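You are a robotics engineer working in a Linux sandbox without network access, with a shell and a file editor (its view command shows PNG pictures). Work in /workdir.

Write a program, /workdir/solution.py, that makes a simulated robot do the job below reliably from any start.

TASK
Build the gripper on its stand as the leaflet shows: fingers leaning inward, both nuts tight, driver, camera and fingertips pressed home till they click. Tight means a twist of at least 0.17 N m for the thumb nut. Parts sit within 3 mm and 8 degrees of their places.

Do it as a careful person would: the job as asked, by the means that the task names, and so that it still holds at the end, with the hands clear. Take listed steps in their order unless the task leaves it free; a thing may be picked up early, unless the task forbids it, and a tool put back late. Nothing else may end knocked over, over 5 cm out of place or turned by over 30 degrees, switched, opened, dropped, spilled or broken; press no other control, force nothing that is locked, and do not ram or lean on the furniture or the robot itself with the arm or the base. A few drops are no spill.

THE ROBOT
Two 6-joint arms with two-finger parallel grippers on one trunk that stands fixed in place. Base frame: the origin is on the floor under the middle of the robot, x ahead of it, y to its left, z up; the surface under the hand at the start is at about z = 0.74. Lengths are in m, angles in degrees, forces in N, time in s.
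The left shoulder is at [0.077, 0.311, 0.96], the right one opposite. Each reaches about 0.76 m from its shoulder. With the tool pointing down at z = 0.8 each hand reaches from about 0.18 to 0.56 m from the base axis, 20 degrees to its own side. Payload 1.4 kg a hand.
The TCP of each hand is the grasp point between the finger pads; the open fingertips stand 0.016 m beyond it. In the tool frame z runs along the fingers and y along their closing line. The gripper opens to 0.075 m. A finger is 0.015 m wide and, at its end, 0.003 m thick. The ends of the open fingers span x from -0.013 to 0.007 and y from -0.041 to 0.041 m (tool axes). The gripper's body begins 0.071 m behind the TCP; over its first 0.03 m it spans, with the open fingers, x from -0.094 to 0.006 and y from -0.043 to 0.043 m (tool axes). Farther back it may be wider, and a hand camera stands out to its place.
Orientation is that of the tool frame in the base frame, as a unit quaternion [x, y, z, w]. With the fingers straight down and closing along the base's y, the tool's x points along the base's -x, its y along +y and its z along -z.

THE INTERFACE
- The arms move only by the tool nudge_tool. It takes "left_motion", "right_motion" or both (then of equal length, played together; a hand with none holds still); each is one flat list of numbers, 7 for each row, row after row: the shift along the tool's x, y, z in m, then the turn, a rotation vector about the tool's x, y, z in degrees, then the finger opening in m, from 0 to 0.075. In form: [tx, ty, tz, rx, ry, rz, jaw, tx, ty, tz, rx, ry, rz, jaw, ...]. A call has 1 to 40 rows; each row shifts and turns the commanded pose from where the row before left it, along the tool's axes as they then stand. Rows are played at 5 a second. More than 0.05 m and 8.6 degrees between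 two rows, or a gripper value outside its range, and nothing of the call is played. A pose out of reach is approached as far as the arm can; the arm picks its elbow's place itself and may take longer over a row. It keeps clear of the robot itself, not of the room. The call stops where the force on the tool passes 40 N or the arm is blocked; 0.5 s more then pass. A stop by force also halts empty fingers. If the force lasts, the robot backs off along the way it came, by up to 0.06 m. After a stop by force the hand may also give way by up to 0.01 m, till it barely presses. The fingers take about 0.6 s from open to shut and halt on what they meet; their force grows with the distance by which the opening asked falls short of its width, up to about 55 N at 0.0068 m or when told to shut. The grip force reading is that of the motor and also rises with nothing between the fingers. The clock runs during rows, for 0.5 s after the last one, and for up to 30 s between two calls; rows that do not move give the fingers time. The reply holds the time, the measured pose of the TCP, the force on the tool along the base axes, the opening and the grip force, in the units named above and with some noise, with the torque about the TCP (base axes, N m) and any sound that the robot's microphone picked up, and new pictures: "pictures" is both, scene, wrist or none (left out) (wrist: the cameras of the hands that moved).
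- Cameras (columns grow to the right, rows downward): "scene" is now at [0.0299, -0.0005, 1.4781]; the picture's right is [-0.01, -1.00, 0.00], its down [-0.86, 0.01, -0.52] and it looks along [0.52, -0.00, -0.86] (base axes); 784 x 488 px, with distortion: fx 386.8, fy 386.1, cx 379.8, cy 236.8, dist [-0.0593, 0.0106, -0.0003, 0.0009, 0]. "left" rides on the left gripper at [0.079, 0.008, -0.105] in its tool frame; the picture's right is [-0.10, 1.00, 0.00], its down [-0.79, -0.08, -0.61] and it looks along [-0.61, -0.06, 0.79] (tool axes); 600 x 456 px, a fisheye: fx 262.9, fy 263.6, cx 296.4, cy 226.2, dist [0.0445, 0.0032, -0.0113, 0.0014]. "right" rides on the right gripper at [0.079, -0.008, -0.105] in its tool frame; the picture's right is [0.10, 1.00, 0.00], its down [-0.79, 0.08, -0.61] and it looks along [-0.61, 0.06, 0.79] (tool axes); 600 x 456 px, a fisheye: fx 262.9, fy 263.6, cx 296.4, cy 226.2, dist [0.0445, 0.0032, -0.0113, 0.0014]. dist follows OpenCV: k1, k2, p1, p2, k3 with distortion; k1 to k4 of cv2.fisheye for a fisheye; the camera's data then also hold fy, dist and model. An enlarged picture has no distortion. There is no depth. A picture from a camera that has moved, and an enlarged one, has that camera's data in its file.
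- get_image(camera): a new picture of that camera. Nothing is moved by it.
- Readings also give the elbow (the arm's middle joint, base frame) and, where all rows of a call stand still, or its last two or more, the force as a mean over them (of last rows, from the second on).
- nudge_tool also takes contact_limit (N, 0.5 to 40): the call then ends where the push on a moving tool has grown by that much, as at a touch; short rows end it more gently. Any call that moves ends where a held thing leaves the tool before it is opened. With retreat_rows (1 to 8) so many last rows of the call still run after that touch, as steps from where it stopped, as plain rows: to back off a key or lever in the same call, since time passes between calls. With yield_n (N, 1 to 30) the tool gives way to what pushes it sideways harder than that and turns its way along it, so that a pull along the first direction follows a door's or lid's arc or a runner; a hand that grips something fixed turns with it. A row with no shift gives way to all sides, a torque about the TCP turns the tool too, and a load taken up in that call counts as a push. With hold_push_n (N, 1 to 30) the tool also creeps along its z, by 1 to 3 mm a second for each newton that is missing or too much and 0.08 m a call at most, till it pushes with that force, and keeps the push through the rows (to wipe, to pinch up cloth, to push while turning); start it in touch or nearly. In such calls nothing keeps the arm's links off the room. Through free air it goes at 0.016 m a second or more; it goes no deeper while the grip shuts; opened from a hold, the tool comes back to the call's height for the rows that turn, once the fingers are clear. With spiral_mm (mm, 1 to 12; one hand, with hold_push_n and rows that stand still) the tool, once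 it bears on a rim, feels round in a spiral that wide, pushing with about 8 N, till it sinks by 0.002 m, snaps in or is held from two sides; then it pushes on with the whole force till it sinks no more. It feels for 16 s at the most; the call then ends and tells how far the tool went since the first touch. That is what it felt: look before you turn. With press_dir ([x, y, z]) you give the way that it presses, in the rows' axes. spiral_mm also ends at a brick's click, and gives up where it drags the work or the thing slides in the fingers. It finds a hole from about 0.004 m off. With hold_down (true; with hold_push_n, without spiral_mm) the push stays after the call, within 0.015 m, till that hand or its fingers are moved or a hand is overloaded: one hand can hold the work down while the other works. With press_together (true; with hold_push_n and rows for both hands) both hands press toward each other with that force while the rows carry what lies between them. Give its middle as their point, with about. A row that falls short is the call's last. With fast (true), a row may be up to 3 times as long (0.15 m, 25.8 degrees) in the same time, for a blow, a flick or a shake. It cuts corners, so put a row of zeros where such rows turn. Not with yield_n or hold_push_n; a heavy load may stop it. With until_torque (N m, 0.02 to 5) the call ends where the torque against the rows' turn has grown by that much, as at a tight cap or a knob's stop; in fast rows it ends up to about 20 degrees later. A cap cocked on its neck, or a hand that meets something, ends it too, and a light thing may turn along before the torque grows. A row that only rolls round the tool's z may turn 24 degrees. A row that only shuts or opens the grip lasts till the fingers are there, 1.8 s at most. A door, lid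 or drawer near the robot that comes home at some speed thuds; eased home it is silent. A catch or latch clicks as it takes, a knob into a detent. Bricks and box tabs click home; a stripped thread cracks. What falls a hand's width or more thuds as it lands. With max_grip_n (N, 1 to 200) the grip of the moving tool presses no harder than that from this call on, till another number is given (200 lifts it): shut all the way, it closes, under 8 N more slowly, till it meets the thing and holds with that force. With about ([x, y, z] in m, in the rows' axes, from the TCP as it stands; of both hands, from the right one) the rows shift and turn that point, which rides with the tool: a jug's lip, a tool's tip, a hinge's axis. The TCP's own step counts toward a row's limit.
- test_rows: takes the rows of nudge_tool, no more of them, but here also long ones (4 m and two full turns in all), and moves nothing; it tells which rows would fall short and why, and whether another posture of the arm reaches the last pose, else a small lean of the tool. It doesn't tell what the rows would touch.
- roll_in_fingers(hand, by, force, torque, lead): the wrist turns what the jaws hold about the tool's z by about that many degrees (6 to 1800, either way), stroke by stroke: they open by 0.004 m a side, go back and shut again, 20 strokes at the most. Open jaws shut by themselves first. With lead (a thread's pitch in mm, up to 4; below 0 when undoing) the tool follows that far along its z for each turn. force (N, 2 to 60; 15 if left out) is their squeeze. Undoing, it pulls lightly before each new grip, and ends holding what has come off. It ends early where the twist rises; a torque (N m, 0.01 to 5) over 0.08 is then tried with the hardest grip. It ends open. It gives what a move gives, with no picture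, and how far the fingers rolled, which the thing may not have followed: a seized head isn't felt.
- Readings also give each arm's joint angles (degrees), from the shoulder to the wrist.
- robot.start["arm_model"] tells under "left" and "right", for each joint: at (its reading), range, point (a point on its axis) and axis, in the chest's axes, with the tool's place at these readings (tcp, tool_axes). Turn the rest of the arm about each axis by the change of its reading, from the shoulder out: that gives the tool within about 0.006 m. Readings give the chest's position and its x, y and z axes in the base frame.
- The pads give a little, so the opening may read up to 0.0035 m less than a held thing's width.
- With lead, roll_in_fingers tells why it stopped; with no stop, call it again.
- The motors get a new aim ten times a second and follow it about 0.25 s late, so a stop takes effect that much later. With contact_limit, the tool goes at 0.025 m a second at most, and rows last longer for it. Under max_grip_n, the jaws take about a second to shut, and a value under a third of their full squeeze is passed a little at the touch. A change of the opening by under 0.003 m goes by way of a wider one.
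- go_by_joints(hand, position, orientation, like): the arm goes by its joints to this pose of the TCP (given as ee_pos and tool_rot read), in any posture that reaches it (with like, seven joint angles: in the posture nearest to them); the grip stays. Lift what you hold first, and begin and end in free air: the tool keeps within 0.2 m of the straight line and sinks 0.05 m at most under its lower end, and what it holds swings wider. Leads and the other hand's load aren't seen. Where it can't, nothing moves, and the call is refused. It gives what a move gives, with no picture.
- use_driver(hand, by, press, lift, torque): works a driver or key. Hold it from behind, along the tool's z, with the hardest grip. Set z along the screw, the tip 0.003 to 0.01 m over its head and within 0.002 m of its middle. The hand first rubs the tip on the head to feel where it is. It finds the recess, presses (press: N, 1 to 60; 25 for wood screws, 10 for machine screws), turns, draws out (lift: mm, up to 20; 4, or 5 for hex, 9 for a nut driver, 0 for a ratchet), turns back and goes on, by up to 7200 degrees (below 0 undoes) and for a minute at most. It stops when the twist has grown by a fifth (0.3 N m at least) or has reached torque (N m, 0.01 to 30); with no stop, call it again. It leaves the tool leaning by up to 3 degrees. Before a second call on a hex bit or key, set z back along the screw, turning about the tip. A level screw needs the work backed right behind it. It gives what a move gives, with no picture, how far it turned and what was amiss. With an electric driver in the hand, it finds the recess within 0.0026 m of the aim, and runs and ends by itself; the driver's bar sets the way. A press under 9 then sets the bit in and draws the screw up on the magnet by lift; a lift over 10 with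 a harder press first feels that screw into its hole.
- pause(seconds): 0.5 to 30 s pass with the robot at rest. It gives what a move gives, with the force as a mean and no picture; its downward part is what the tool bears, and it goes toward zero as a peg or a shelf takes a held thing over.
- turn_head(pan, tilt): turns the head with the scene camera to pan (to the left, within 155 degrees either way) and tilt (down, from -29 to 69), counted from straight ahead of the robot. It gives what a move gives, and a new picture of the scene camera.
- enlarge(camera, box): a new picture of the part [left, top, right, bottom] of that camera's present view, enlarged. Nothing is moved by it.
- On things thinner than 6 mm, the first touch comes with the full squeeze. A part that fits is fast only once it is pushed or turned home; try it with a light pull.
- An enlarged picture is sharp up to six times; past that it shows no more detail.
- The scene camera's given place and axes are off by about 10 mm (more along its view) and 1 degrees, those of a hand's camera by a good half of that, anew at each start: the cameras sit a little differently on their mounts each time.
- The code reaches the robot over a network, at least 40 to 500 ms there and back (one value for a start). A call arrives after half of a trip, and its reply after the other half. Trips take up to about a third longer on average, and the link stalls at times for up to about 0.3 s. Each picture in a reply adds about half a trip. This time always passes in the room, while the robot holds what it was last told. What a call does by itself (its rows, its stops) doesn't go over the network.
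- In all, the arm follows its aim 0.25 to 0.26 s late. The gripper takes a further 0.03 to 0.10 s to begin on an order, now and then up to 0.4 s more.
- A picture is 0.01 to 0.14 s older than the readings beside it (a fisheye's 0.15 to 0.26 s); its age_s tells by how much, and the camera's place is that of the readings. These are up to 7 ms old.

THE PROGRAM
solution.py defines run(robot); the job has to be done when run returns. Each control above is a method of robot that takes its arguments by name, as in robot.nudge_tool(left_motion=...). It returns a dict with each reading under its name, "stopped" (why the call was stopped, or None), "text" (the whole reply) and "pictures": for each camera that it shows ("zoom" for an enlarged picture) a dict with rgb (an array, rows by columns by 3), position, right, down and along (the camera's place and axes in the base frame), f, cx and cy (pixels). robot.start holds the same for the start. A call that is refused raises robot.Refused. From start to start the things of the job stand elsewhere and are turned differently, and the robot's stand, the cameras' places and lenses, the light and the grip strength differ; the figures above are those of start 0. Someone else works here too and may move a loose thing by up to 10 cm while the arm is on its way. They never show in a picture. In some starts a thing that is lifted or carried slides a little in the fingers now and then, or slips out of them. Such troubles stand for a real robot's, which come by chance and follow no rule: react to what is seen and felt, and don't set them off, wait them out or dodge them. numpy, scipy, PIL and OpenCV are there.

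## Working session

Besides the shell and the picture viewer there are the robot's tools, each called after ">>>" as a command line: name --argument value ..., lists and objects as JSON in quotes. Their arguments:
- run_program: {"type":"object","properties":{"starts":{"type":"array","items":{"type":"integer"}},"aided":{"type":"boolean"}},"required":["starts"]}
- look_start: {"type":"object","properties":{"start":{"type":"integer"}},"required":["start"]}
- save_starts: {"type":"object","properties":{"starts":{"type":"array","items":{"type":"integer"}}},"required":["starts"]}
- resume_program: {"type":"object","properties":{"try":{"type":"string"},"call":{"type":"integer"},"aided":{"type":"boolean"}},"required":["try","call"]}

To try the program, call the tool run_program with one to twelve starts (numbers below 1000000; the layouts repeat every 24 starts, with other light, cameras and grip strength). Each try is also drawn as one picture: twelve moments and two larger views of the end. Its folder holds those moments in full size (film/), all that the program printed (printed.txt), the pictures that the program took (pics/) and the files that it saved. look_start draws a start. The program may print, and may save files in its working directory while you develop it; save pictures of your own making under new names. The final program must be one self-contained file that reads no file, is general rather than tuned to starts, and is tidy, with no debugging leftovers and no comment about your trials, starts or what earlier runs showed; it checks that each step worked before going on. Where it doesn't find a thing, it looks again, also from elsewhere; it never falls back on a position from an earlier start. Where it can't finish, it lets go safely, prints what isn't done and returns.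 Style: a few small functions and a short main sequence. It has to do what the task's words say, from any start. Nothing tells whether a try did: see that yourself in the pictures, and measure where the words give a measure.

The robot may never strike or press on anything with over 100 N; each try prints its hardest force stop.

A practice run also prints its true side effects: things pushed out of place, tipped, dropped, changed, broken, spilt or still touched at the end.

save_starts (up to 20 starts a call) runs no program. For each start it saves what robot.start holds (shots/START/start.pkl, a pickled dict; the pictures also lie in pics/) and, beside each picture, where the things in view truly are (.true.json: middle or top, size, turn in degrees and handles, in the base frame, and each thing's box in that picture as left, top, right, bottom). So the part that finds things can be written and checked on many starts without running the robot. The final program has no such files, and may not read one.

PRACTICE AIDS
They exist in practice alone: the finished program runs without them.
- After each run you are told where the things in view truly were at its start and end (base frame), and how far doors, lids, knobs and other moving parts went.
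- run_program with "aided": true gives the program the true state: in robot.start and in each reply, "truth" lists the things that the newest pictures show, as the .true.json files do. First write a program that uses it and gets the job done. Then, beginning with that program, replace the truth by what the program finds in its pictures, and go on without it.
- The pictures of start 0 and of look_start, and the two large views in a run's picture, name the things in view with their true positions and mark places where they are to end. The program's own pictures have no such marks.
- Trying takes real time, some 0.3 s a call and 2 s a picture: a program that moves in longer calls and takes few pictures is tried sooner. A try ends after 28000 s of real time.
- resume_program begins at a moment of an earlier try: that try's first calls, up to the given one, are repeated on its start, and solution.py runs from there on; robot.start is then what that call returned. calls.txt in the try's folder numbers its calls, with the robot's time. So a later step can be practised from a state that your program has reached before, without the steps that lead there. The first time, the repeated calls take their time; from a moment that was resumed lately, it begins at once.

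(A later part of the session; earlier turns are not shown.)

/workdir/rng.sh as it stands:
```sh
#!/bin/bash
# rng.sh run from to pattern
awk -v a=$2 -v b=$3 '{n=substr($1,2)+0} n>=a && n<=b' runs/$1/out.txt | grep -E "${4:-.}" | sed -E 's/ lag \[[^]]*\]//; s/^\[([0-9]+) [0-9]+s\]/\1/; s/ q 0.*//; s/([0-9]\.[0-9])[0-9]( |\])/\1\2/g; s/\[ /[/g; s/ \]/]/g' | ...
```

View /workdir/runs/031_start88/film.png

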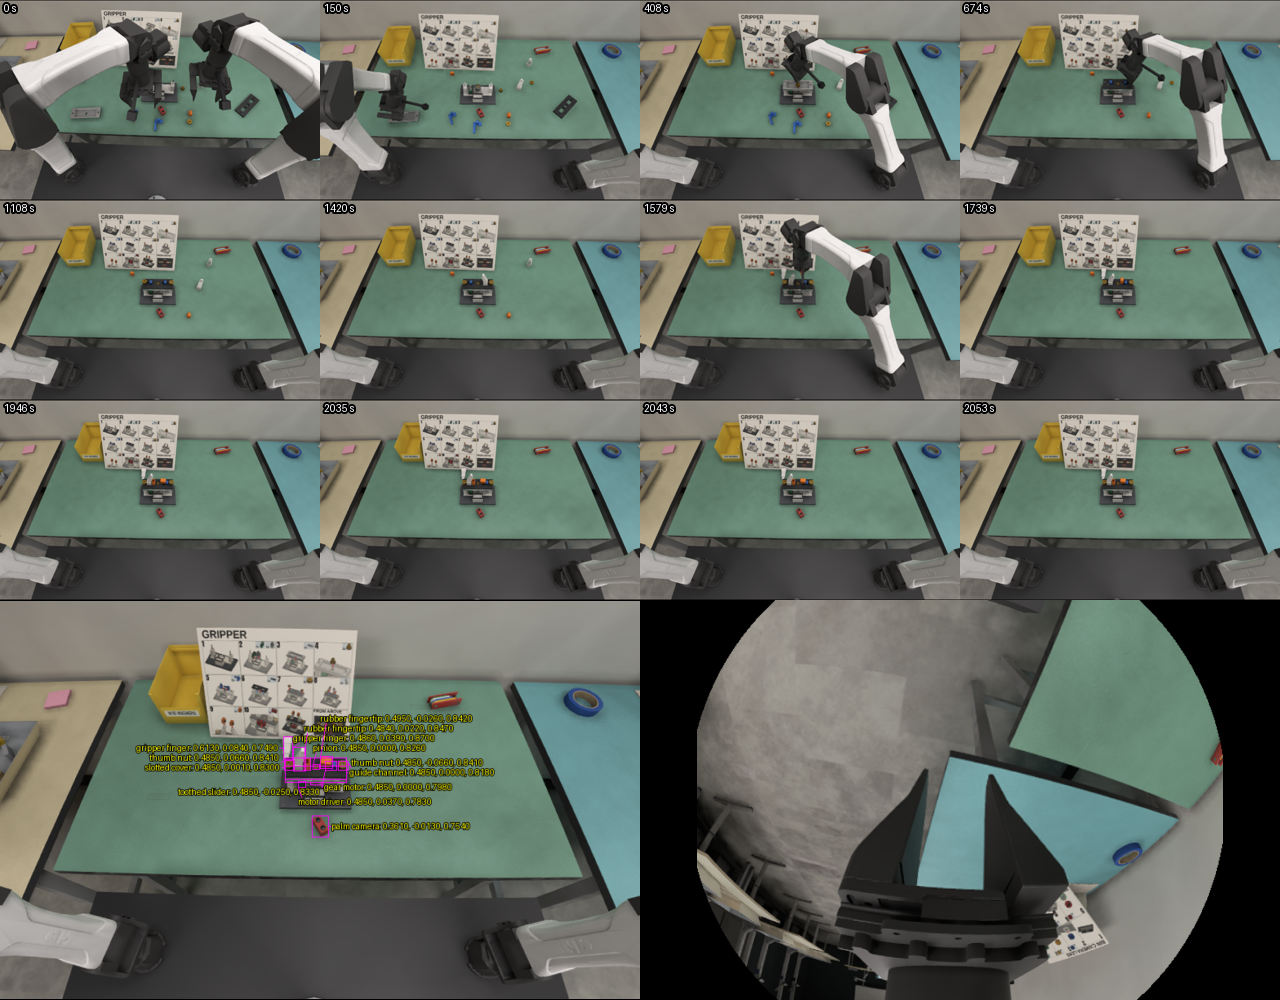

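```bash
cd /workdir && N=90 W=140 ./rng.sh 031_start88 464 526 "=====|put|TROUBLE|>>|down|hold|SEAT|riders|seat f|moved"
```

```text
464 riders 174 0.8 fr-30.5 fr+32.4 sr-10.0 sr+17.4 true fr-29.7 fr+32.3 sr-14.7 sr+17.3
467 riders 175 0.8 fr-29.8 fr+32.4 sr-14.9 sr+17.4 true fr-29.7 fr+32.3 sr-14.7 sr+17.3
467 ===== fingertip True right 30 [0. 0. 14.] 15.0 3.7 skew 0.00
471 hold [0.9 -0.1 1.7 0.1 0.5 -0.1] -0.60
474 seat finger 0.9 [0.0 0.1 0.0] [0.0 -0.0 0.0] -0.3 154.10
474 put 0 [-6.9 5.7 24.3] [-0.1 1.9 1.6] b 53 F [2.4 1.3 2.7]
476 seat finger 0.9 [-0.0 -0. 0.0] [0.0 -0.0 -0.0] -0.3 147.45
476 put 1 [1.3 -0. 17.6] [0.1 0.0 0.1] b 55 F [-7.3 -6.7 -1.7]
478 seat finger 0.9 [0.0 0.0 0.0] [0.0 0.0 -0.] -0.3 154.10
478 put 1 [1.4 0.8 18.8] [-0.1 -0.0 -0.1] b 54 F [0. -0.5 1.8]
480 seat finger 0.9 [0.1 -0.0 0.0] [-0.2 -0.5 -0.0] -0.5 128.70
480 put 1 [-0.1 0.4 11.5] [0.4 -0.5 -0.0] b 56 F [6.1 4.6 0.9]
482 seat finger 0.9 [-0.1 -0.0 0.] [0.2 0.4 -0.0] -0.3 141.30
482 put 2 [2.0 0.5 12.9] [-0.0 -0.4 0.0] b 55 F [-6.5 -7.5 -2.3]
484 seat finger 0.9 [0.2 1.4 0.1] [-1.9 -2.3 -0.8] -1.1 128.55
484 put 3 [-1.1 1.6 11.9] [0.3 -3.9 0.4] b 56 F [-5.9 -4.6 -2.5]
486 seat finger 0.7 [0.0 0.4 0.0] [-3.0 -0.9 0.3] -1.1 76.70
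486 put 3 [-0.6 1.7 11.6] [-1.2 -3.8 -0.9] b 47 F [-6.7 -5.7 -3.7]
488 ! moved finger 327 to [613. 84.] tilt 112
488 >> nudge_tool ['heard: thud']
489 seat finger 0.3 [3.0 0.3 0.0] [-0.2 0.6 0.1] 0.1 -21.00
489 put 1 [2.0 -1.7 17.4] [-0.0 -0.1 -0.1] b 34 F [-4.8 -4.1 -1.8]
491 seat finger 0.4 [4.2 0.1 0.0] [-0.6 1.8 0.1] -0.1 -6.30
491 put 1 [1.8 1.7 14.3] [0.2 -0.1 0.0] b 35 F [-2.1 -1.9 -3.3]
493 seat finger 0.4 [4.7 0.2 0.] [0.2 0.9 0.2] 0.0 -14.50
493 put 1 [-1.3 0.2 11.8] [0.2 0.6 -0.0] b 35 F [9.9 6.2 1.4]
495 seat finger 0.3 [-2.6 0.3 0.0] [-0.1 -0.4 -0.6] 0.1 -18.95
495 put 1 [1.6 -0.6 16.0] [-0.0 0.0 0.0] b 34 F [9.1 6.9 2.3]
497 put 2 [1.6 0.1 10.9] [-0.0 0.0 -0.0] b 35 F [7.8 6.5 1.3]
499 put 2 [1.5 0.2 4.5] [0.0 -0.1 -0.0] b 38 F [5.9 4.7 1.5]
500 put 5 [0.4 -0. 2.7] [-0.1 0.0 -0.0] b 38 F [6.9 6.4 1.4]
501 put 4 [0.2 0.3 2.6] [0.0 0.0 -0.1] b 38 F [6.9 6.4 1.4]
502 put 5 [-3.1 1.1 -2.0] [0.1 0.9 -0.1] b 39 F [-1.3 -1. -1.5]
503 put 4 [-3.1 0.4 -1.8] [0.0 0.7 -0.1] b 39 F [-1.3 -1. -1.5]
504 put 5 [-4.0 0.6 -5.7] [0.1 1.1 -0.0] b 40 F [-5.9 -4.4 -0.5]
505 put 4 [-3.8 0.8 -4.7] [0.0 1.0 -0.1] b 39 F [-5.9 -4.4 -0.5]
506 put 5 [-1.9 0.1 -10.6] [0.0 1.4 -0.2] b 39 F [-5.4 -3.9 -1.6]
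507 put 4 [-1.7 0.8 -10.6] [0.0 1.4 -0.2] b 39 F [-5.4 -3.9 -1.6]
508 put 5 [-6.2 0.4 -21.0] [0.0 2.4 -0.2] b 41 F [3.7 1.9 1.4]
509 put 4 [-6.4 0.8 -21.3] [0.0 2.2 -0.1] b 42 F [3.7 1.9 1.4]
510 put 5 [-7.7 0.2 -33.2] [0.2 2.9 -0.2] b 43 F [-4.9 -2.7 0.7]
511 put 4 [-7.4 1.1 -33.0] [0.2 2.7 -0.1] b 43 F [-4.9 -2.7 0.7]
512 put 5 [-4.8 1.1 -47.7] [0.6 3.0 -0.4] b 44 F [5.4 4.1 2.9]
513 put 4 [-4.8 1.2 -48.2] [0.6 2.8 -0.3] b 44 F [5.4 4.1 2.9]
514 put 5 [-5.7 1.2 -56.6] [0.8 2.5 -0.2] b 47 F [-7.7 -3.8 11.3]
515 put 4 [-4.9 1.1 -54.4] [1.1 2.2 0.0] b 47 F [-7.7 -3.8 11.3]
516 put 5 [-4.0 0.3 -56.8] [0.1 1.8 0.0] b 48 F [-7.5 -1.2 21.9]
517 put 4 [-3.2 0.0 -54.6] [0.1 1.4 0.1] b 48 F [-7.5 -1.2 21.9]
520 seat fingertip 0.4 [-5.7 0.6 3.6] [-1.9 -0.0 1.4] -0.5 4.00
521 seat fingertip 0.5 [-4.8 0.3 13.7] [-2.1 0.4 0.6] 0.5 14.40
521 SEAT [5.7 2.1 17.5] [1.7 1.3 0.4] b 20 F [-9.5 -6.6 -3.9]
525 riders 205 0.8 fr-31.6 fr+30.8 fp+15.8 sr-16.7 sr+17.4 true fr-31.7 fp+20.2 sr-16.7 sr+20.3
525 ===== fingertip True right 42 [0. 0. 14.] 15.0 5.5 skew 0.00
```

```bash
cd /workdir && N=75 W=140 ./rng.sh 031_start87 522 612 "=====|put [2-5]|TROUBLE|>>|down|hold|SEAT|riders|moved"
```

```text
522 riders 177 0.7 fr-32.4 fr+32.4 sr-17.8 sr+17.4 true fr-33.0 fr+32.0 sr-18.0 sr+17.0
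525 riders 178 0.7 fr-32.7 fr+32.3 sr-17.8 sr+17.4 true fr-33.0 fr+32.0 sr-18.0 sr+17.0
525 ===== fingertip True left 34 [0. 0. 14.] 21.0 6.1 skew 0.00
528 hold [0.4 -0.2 0.2 0.2 0.2 0.0] -0.80
539 put 2 [0.1 0.1 9.6] [-0.4 0.0 0.0] b 46 F [9.6 -3.8 2.4]
540 put 5 [-0.0 -1.1 7.7] [-0.4 -0.3 -0.0] b 48 F [8. -2.8 4.3]
541 put 4 [0.2 0.1 8.1] [-0.5 -0.4 0.0] b 47 F [8. -2.8 4.3]
542 put 5 [-0.5 -0.6 4.7] [-0.5 -0.3 -0.1] b 48 F [6.7 -1.5 4.3]
543 put 4 [-0.2 -0.2 5.1] [-0.4 -0.4 -0.0] b 48 F [6.7 -1.5 4.3]
544 put 5 [0.3 -0.2 2.5] [-0.3 -0.4 -0.2] b 49 F [-8.3 4.2 1.4]
545 put 4 [0.2 -0.3 3.4] [-0.4 -0.6 -0.1] b 49 F [-8.3 4.2 1.4]
546 put 5 [0.0 -0.2 2.2] [-0.4 -0.4 0.0] b 49 F [-7.5 4. 7.6]
547 put 4 [0.4 -0.4 3.2] [-0.4 -0.5 -0.0] b 49 F [-7.5 4. 7.6]
548 >> nudge_tool ['heard: snap']
548 put 5 [-0.0 0.7 -0.7] [-0.3 0.0 -0.1] b 48 F [-2.8 2.2 8.]
551 SEAT [-0.1 0.3 -2.8] [-0.3 -0.1 -0.0] b 41 F [-9. 4.3 -2.4]
554 riders 193 0.7 fr-32.7 fr+31.1 fp+23.7 sr-17.8 sr+19.0 true fr-33.0 fr+31.0 fp+21.0 sr-18.0 sr+18.0
557 riders 194 0.7 fr-32.7 fr+31.2 fp+20.9 sr-17.8 sr+18.9 true fr-33.0 fr+31.0 fp+21.0 sr-18.0 sr+18.0
557 ===== fingertip True left 26 [0. 0. 14.] 15.0 6.5 skew 16.00
561 hold [-2.6 -0.1 2.6 -0.5 0.4 -0.1] -0.70
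568 put 2 [0.8 0.0 10.3] [-0.0 0.2 -0.2] b 69 F [2.4 -2. 2.8]
570 put 2 [4.5 -0.5 5.3] [-0.1 -0.7 -0.3] b 70 F [3.4 -4.4 4.]
571 put 5 [5.1 -0.8 4.7] [-0.1 -0.9 -0.4] b 70 F [-4.1 2.1 1.4]
572 put 4 [5.1 -0.8 5.0] [-0.2 -0.9 -0.4] b 70 F [-4.1 2.1 1.4]
573 put 5 [3.8 -1.4 4.5] [-0.4 -1.5 -0.5] b 72 F [4.2 -3.9 7.9]
574 put 4 [4.3 -1.3 4.7] [-0.3 -1.6 -0.5] b 72 F [4.2 -3.9 7.9]
575 put 5 [2.8 -1.1 4.0] [-0.5 -1.7 -0.5] b 73 F [3.3 -4.6 7.5]
576 put 4 [3.0 -1.6 4.3] [-0.5 -1.7 -0.5] b 72 F [3.3 -4.6 7.5]
577 put 5 [1.3 -1.1 3.3] [-0.6 -1.7 -0.5] b 73 F [-0.6 -1.4 6.6]
578 put 4 [1.8 -0.8 3.7] [-0.8 -1.9 -0.5] b 73 F [-0.6 -1.4 6.6]
579 put 5 [0.6 -0.8 2.5] [-1.0 -1.6 -0.4] b 73 F [0.5 -2. 8.9]
580 put 4 [0.8 -0.5 3.2] [-0.8 -1.7 -0.4] b 74 F [0.5 -2. 8.9]
581 put 5 [-0.8 -0.6 0.0] [-0.7 -1.6 -0.5] b 74 F [-3.9 0. 7.5]
582 put 4 [-0.1 -0.4 0.3] [-0.8 -1.6 -0.5] b 74 F [-3.9 0. 7.5]
583 put 5 [-1.5 -0.0 -2.2] [-0.8 -1.3 -0.7] b 74 F [-4.5 0.6 12.3]
584 put 4 [-0.5 -0.0 -1.0] [-0.6 -1.5 -0.7] b 74 F [-4.5 0.6 12.3]
585 put 5 [-0.4 -0.2 -1.8] [-0.6 -1.5 -0.8] b 74 F [-4.3 0.9 17.9]
586 put 4 [-0.1 0.0 -1.1] [-0.5 -1.7 -0.7] b 74 F [-4.3 0.9 17.9]
587 put 5 [-1.6 0.3 -3.8] [-0.5 -1.0 -0.9] b 74 F [-1.4 -0.6 22.4]
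588 put 4 [0.5 0.1 -1.2] [-0.4 -1.3 -0.8] b 74 F [-1.4 -0.6 22.4]
591 SEAT [-0.8 -2.2 0.8] [3.0 2.2 -0.5] b 66 F [1. 0.1 -3.6]
594 riders 213 0.7 fr-32.6 fr+31.3 fp-22.4 fp+20.9 sr-20.3 sr+19.0 true fr-33.0 fr+31.0 fp-22.0 fp+21.0 sr-20.0 sr+18.0
594 ===== fingertip True left 26 [0. 0. 14.] 15.0 0.4 skew 0.00
598 hold [-0.9 0.3 -2.4 -0.8 -0.1 -1.4] -0.70
600 put 5 [-0.3 -1.9 0.9] [-0.5 0.0 -0.8] b 59 F [5.1 -3.2 5.]
601 put 4 [1.8 -1.1 -0.1] [-0.7 1.6 -0.9] b 59 F [5.1 -3.2 5.]
602 put 5 [0.7 -0.6 -1.6] [-0.3 -0.1 -0.9] b 63 F [2.9 -2.5 9.7]
603 put 4 [1.2 -1.5 -0.4] [-0.3 -0.2 -0.9] b 63 F [2.9 -2.5 9.7]
604 put 5 [0.7 -0.1 -1.0] [-0.3 -0.6 -0.7] b 64 F [1.2 -2.9 11.9]
605 put 4 [1.1 -1.2 -0.5] [-0.3 -0.7 -0.9] b 64 F [1.2 -2.9 11.9]
606 put 5 [0.8 -1.0 -1.0] [-0.4 -0.6 -0.9] b 64 F [0.2 -2.2 13.5]
607 put 4 [1.1 -1.0 -0.5] [-0.4 -0.7 -0.9] b 64 F [0.2 -2.2 13.5]
608 put 5 [1.1 -0.5 -1.3] [-0.5 -1.1 -0.9] b 65 F [-0.4 -4.3 16.1]
609 put 4 [1.3 -0.7 -0.7] [-0.7 -1.2 -1.3] b 65 F [-0.4 -4.3 16.1]
610 put 5 [1.0 -0.7 -1.2] [-0.8 -1.1 -1.4] b 65 F [-0.5 -3.9 18.6]
611 put 4 [1.3 -0.6 -0.7] [-0.8 -1.2 -1.4] b 65 F [-0.5 -3.9 18.6]
612 put 5 [0.8 -0.7 -1.7] [-0.8 -1.3 -1.2] b 65 F [-5.3 0.1 19.6]
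```

```bash
cd /workdir && grep -o "^[0-9]* [a-z_]*\|heard: [^|]*" runs/031_start87/raw.txt | grep -B1 heard | grep -v "^--" | paste - - | tr '\n' ';'; echo; N=42 W=130 ./rng.sh 031_start87 612 720 "=====|put [23]|put 4|TROUBLE|>>|down|hold|SEAT|riders|moved"; grep -h "heard" runs/0[23]*/raw.txt | awk '{print $2}' | sort | uniq -c; grep -ho "heard: [^|]*" runs/0[23]*/raw.txt | sort | uniq -c
```

```text
38 nudge_tool	heard: snap;548 nudge_tool	heard: snap;
613 put 4 [1.4 -0.5 -0.8] [-0.9 -1.4 -1.2] b 65 F [-5.3 0.1 19.6]
615 put 4 [1.3 -0.4 -0.9] [-0.9 -1.5 -1.2] b 65 F [-3.8 0. 21.7]
617 put 4 [1.5 -0.4 -0.9] [-0.7 -1.2 -1.2] b 65 F [-5.1 0.9 23.7]
620 SEAT [-1.2 -0.3 0.9] [0.2 0.5 -0.2] b 56 F [-0.4 -0.1 -2.9]
623 riders 228 0.7 fr-33.0 fr+31.3 fp-22.4 fp+20.9 sr-20.7 sr+19.0 true fr-32.7 fr+31.3 fp-22.7 fp+21.3 sr-19.7 sr+18.3
623 ===== fingertip True left 26 [0. 0. 14.] 15.0 0.4 skew 0.00
627 hold [1.0 0.0 0.4 -0.9 -0.0 -1.5] -0.70
630 put 4 [0.4 -0.0 -0.0] [-1.0 0.6 -0.8] b 59 F [-2.5 2. -1.3]
632 put 4 [0.7 -0.4 -0.4] [-0.5 0.2 -0.8] b 60 F [5.7 -4.7 7.2]
634 put 4 [1.0 -0.8 -0.6] [-0.1 -0.1 -0.8] b 60 F [2.1 -2.1 10.6]
636 put 4 [1.3 -1.0 -0.7] [0.0 -0.2 -0.8] b 60 F [-5.4 3.3 9.3]
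638 put 4 [1.2 -1.0 -0.8] [-0.0 -0.7 -0.8] b 61 F [-5.7 2.4 10.6]
640 put 4 [1.2 -0.6 -0.8] [-0.3 -0.9 -0.8] b 62 F [-5.6 0.4 14.1]
642 put 4 [1.8 -0.4 -1.0] [-0.5 -0.6 -1.1] b 61 F [-4.8 0.8 18.7]
644 put 4 [1.5 -0.2 -1.0] [-0.7 -0.8 -1.3] b 62 F [-5.2 -0.3 21.]
646 put 4 [1.6 -0.2 -1.1] [-0.7 -0.6 -1.2] b 62 F [-4.2 -0.5 24.2]
649 SEAT [-1.7 -0.6 1.5] [0.1 0.4 -1.0] b 54 F [-2.3 0.8 -2.9]
652 riders 243 0.7 fr-33.4 fr+31.5 fp-23.0 fp+21.1 sr-21.1 sr+19.2 true fr-33.7 fr+31.3 fp-22.7 fp+21.3 sr-20.7 sr+18.3
652 ===== fingertip True left 26 [0. 0. 14.] 15.0 0.4 skew 0.00
656 hold [1.1 0.2 -1.3 -0.4 0.2 -0.9] -0.70
659 put 4 [0.6 -0.3 0.6] [-0.3 0.6 -0.6] b 58 F [0.4 -0.1 4.]
661 put 4 [1.0 -0.6 0.2] [-0.4 0.2 -0.6] b 59 F [3.3 -3.2 10.]
663 put 4 [0.7 -0.8 0.0] [-0.4 -0.3 -0.6] b 61 F [0.3 -2.5 12.5]
665 put 4 [0.7 -1.1 -0.1] [-0.3 -0.3 -0.6] b 61 F [1. -2.7 14.9]
667 put 4 [0.7 -1.0 -0.3] [-0.5 -0.4 -0.7] b 62 F [-1.4 -2.4 18.6]
669 put 4 [0.8 -1.0 -0.4] [-0.5 -0.4 -0.8] b 62 F [-3. -1.9 21.9]
671 put 4 [0.7 -0.7 -0.4] [-1.1 -0.5 -1.3] b 62 F [-4.9 0.9 23.4]
673 put 4 [0.5 -0.8 -0.4] [-0.8 -0.6 -1.4] b 63 F [-4.9 0.3 25.]
675 put 4 [0.7 -0.7 -0.5] [-0.8 -0.4 -1.4] b 63 F [-4.1 -2.4 25.5]
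678 SEAT [-0.6 0.1 1.3] [0.0 0.1 -0.9] b 54 F [-2.3 2.1 -3.2]
681 riders 258 0.7 fr-33.7 fr+31.7 fp-23.4 fp+21.3 sr-21.4 sr+19.4 true fr-33.7 fr+31.3 fp-23.7 fp+21.3 sr-20.7 sr+18.3
681 ===== fingertip True left 26 [0. 0. 14.] 15.0 0.4 skew 0.00
685 hold [1.1 0.3 -1.0 -0.6 0.0 -0.7] -0.70
688 put 4 [1.1 -0.8 0.4] [-0.0 1.2 -0.7] b 57 F [-8.1 5.5 -1.8]
690 put 4 [0.6 -1.1 -0.5] [-0.0 0.0 -0.8] b 60 F [4.4 -3.9 9.9]
692 put 4 [0.5 -1.0 -0.6] [-0.1 -0.3 -0.8] b 61 F [-7.4 3.2 7.2]
694 put 4 [0.7 -1.0 -0.7] [-0.2 -0.2 -0.8] b 61 F [-7. 2.6 10.2]
696 put 4 [0.9 -1.0 -0.8] [-0.4 -0.3 -0.7] b 61 F [0.2 -3.6 17.3]
698 put 4 [1.0 -0.9 -0.9] [-0.4 -0.5 -0.8] b 61 F [-6.2 0.8 16.7]
700 put 4 [0.8 -0.8 -0.9] [-0.8 -0.9 -1.1] b 62 F [-4.3 -1.5 21.3]
702 put 4 [0.9 -0.7 -1.0] [-0.8 -0.6 -1.1] b 61 F [-4.3 -0.8 23.]
704 put 4 [0.7 -0.5 -1.0] [-1.0 -0.9 -1.2] b 63 F [-4.2 -1.1 25.]
    211 nudge_tool
      5 heard: pop
    188 heard: snap
     15 heard: snap 
      1 heard: thud
      2 heard: thud 
```

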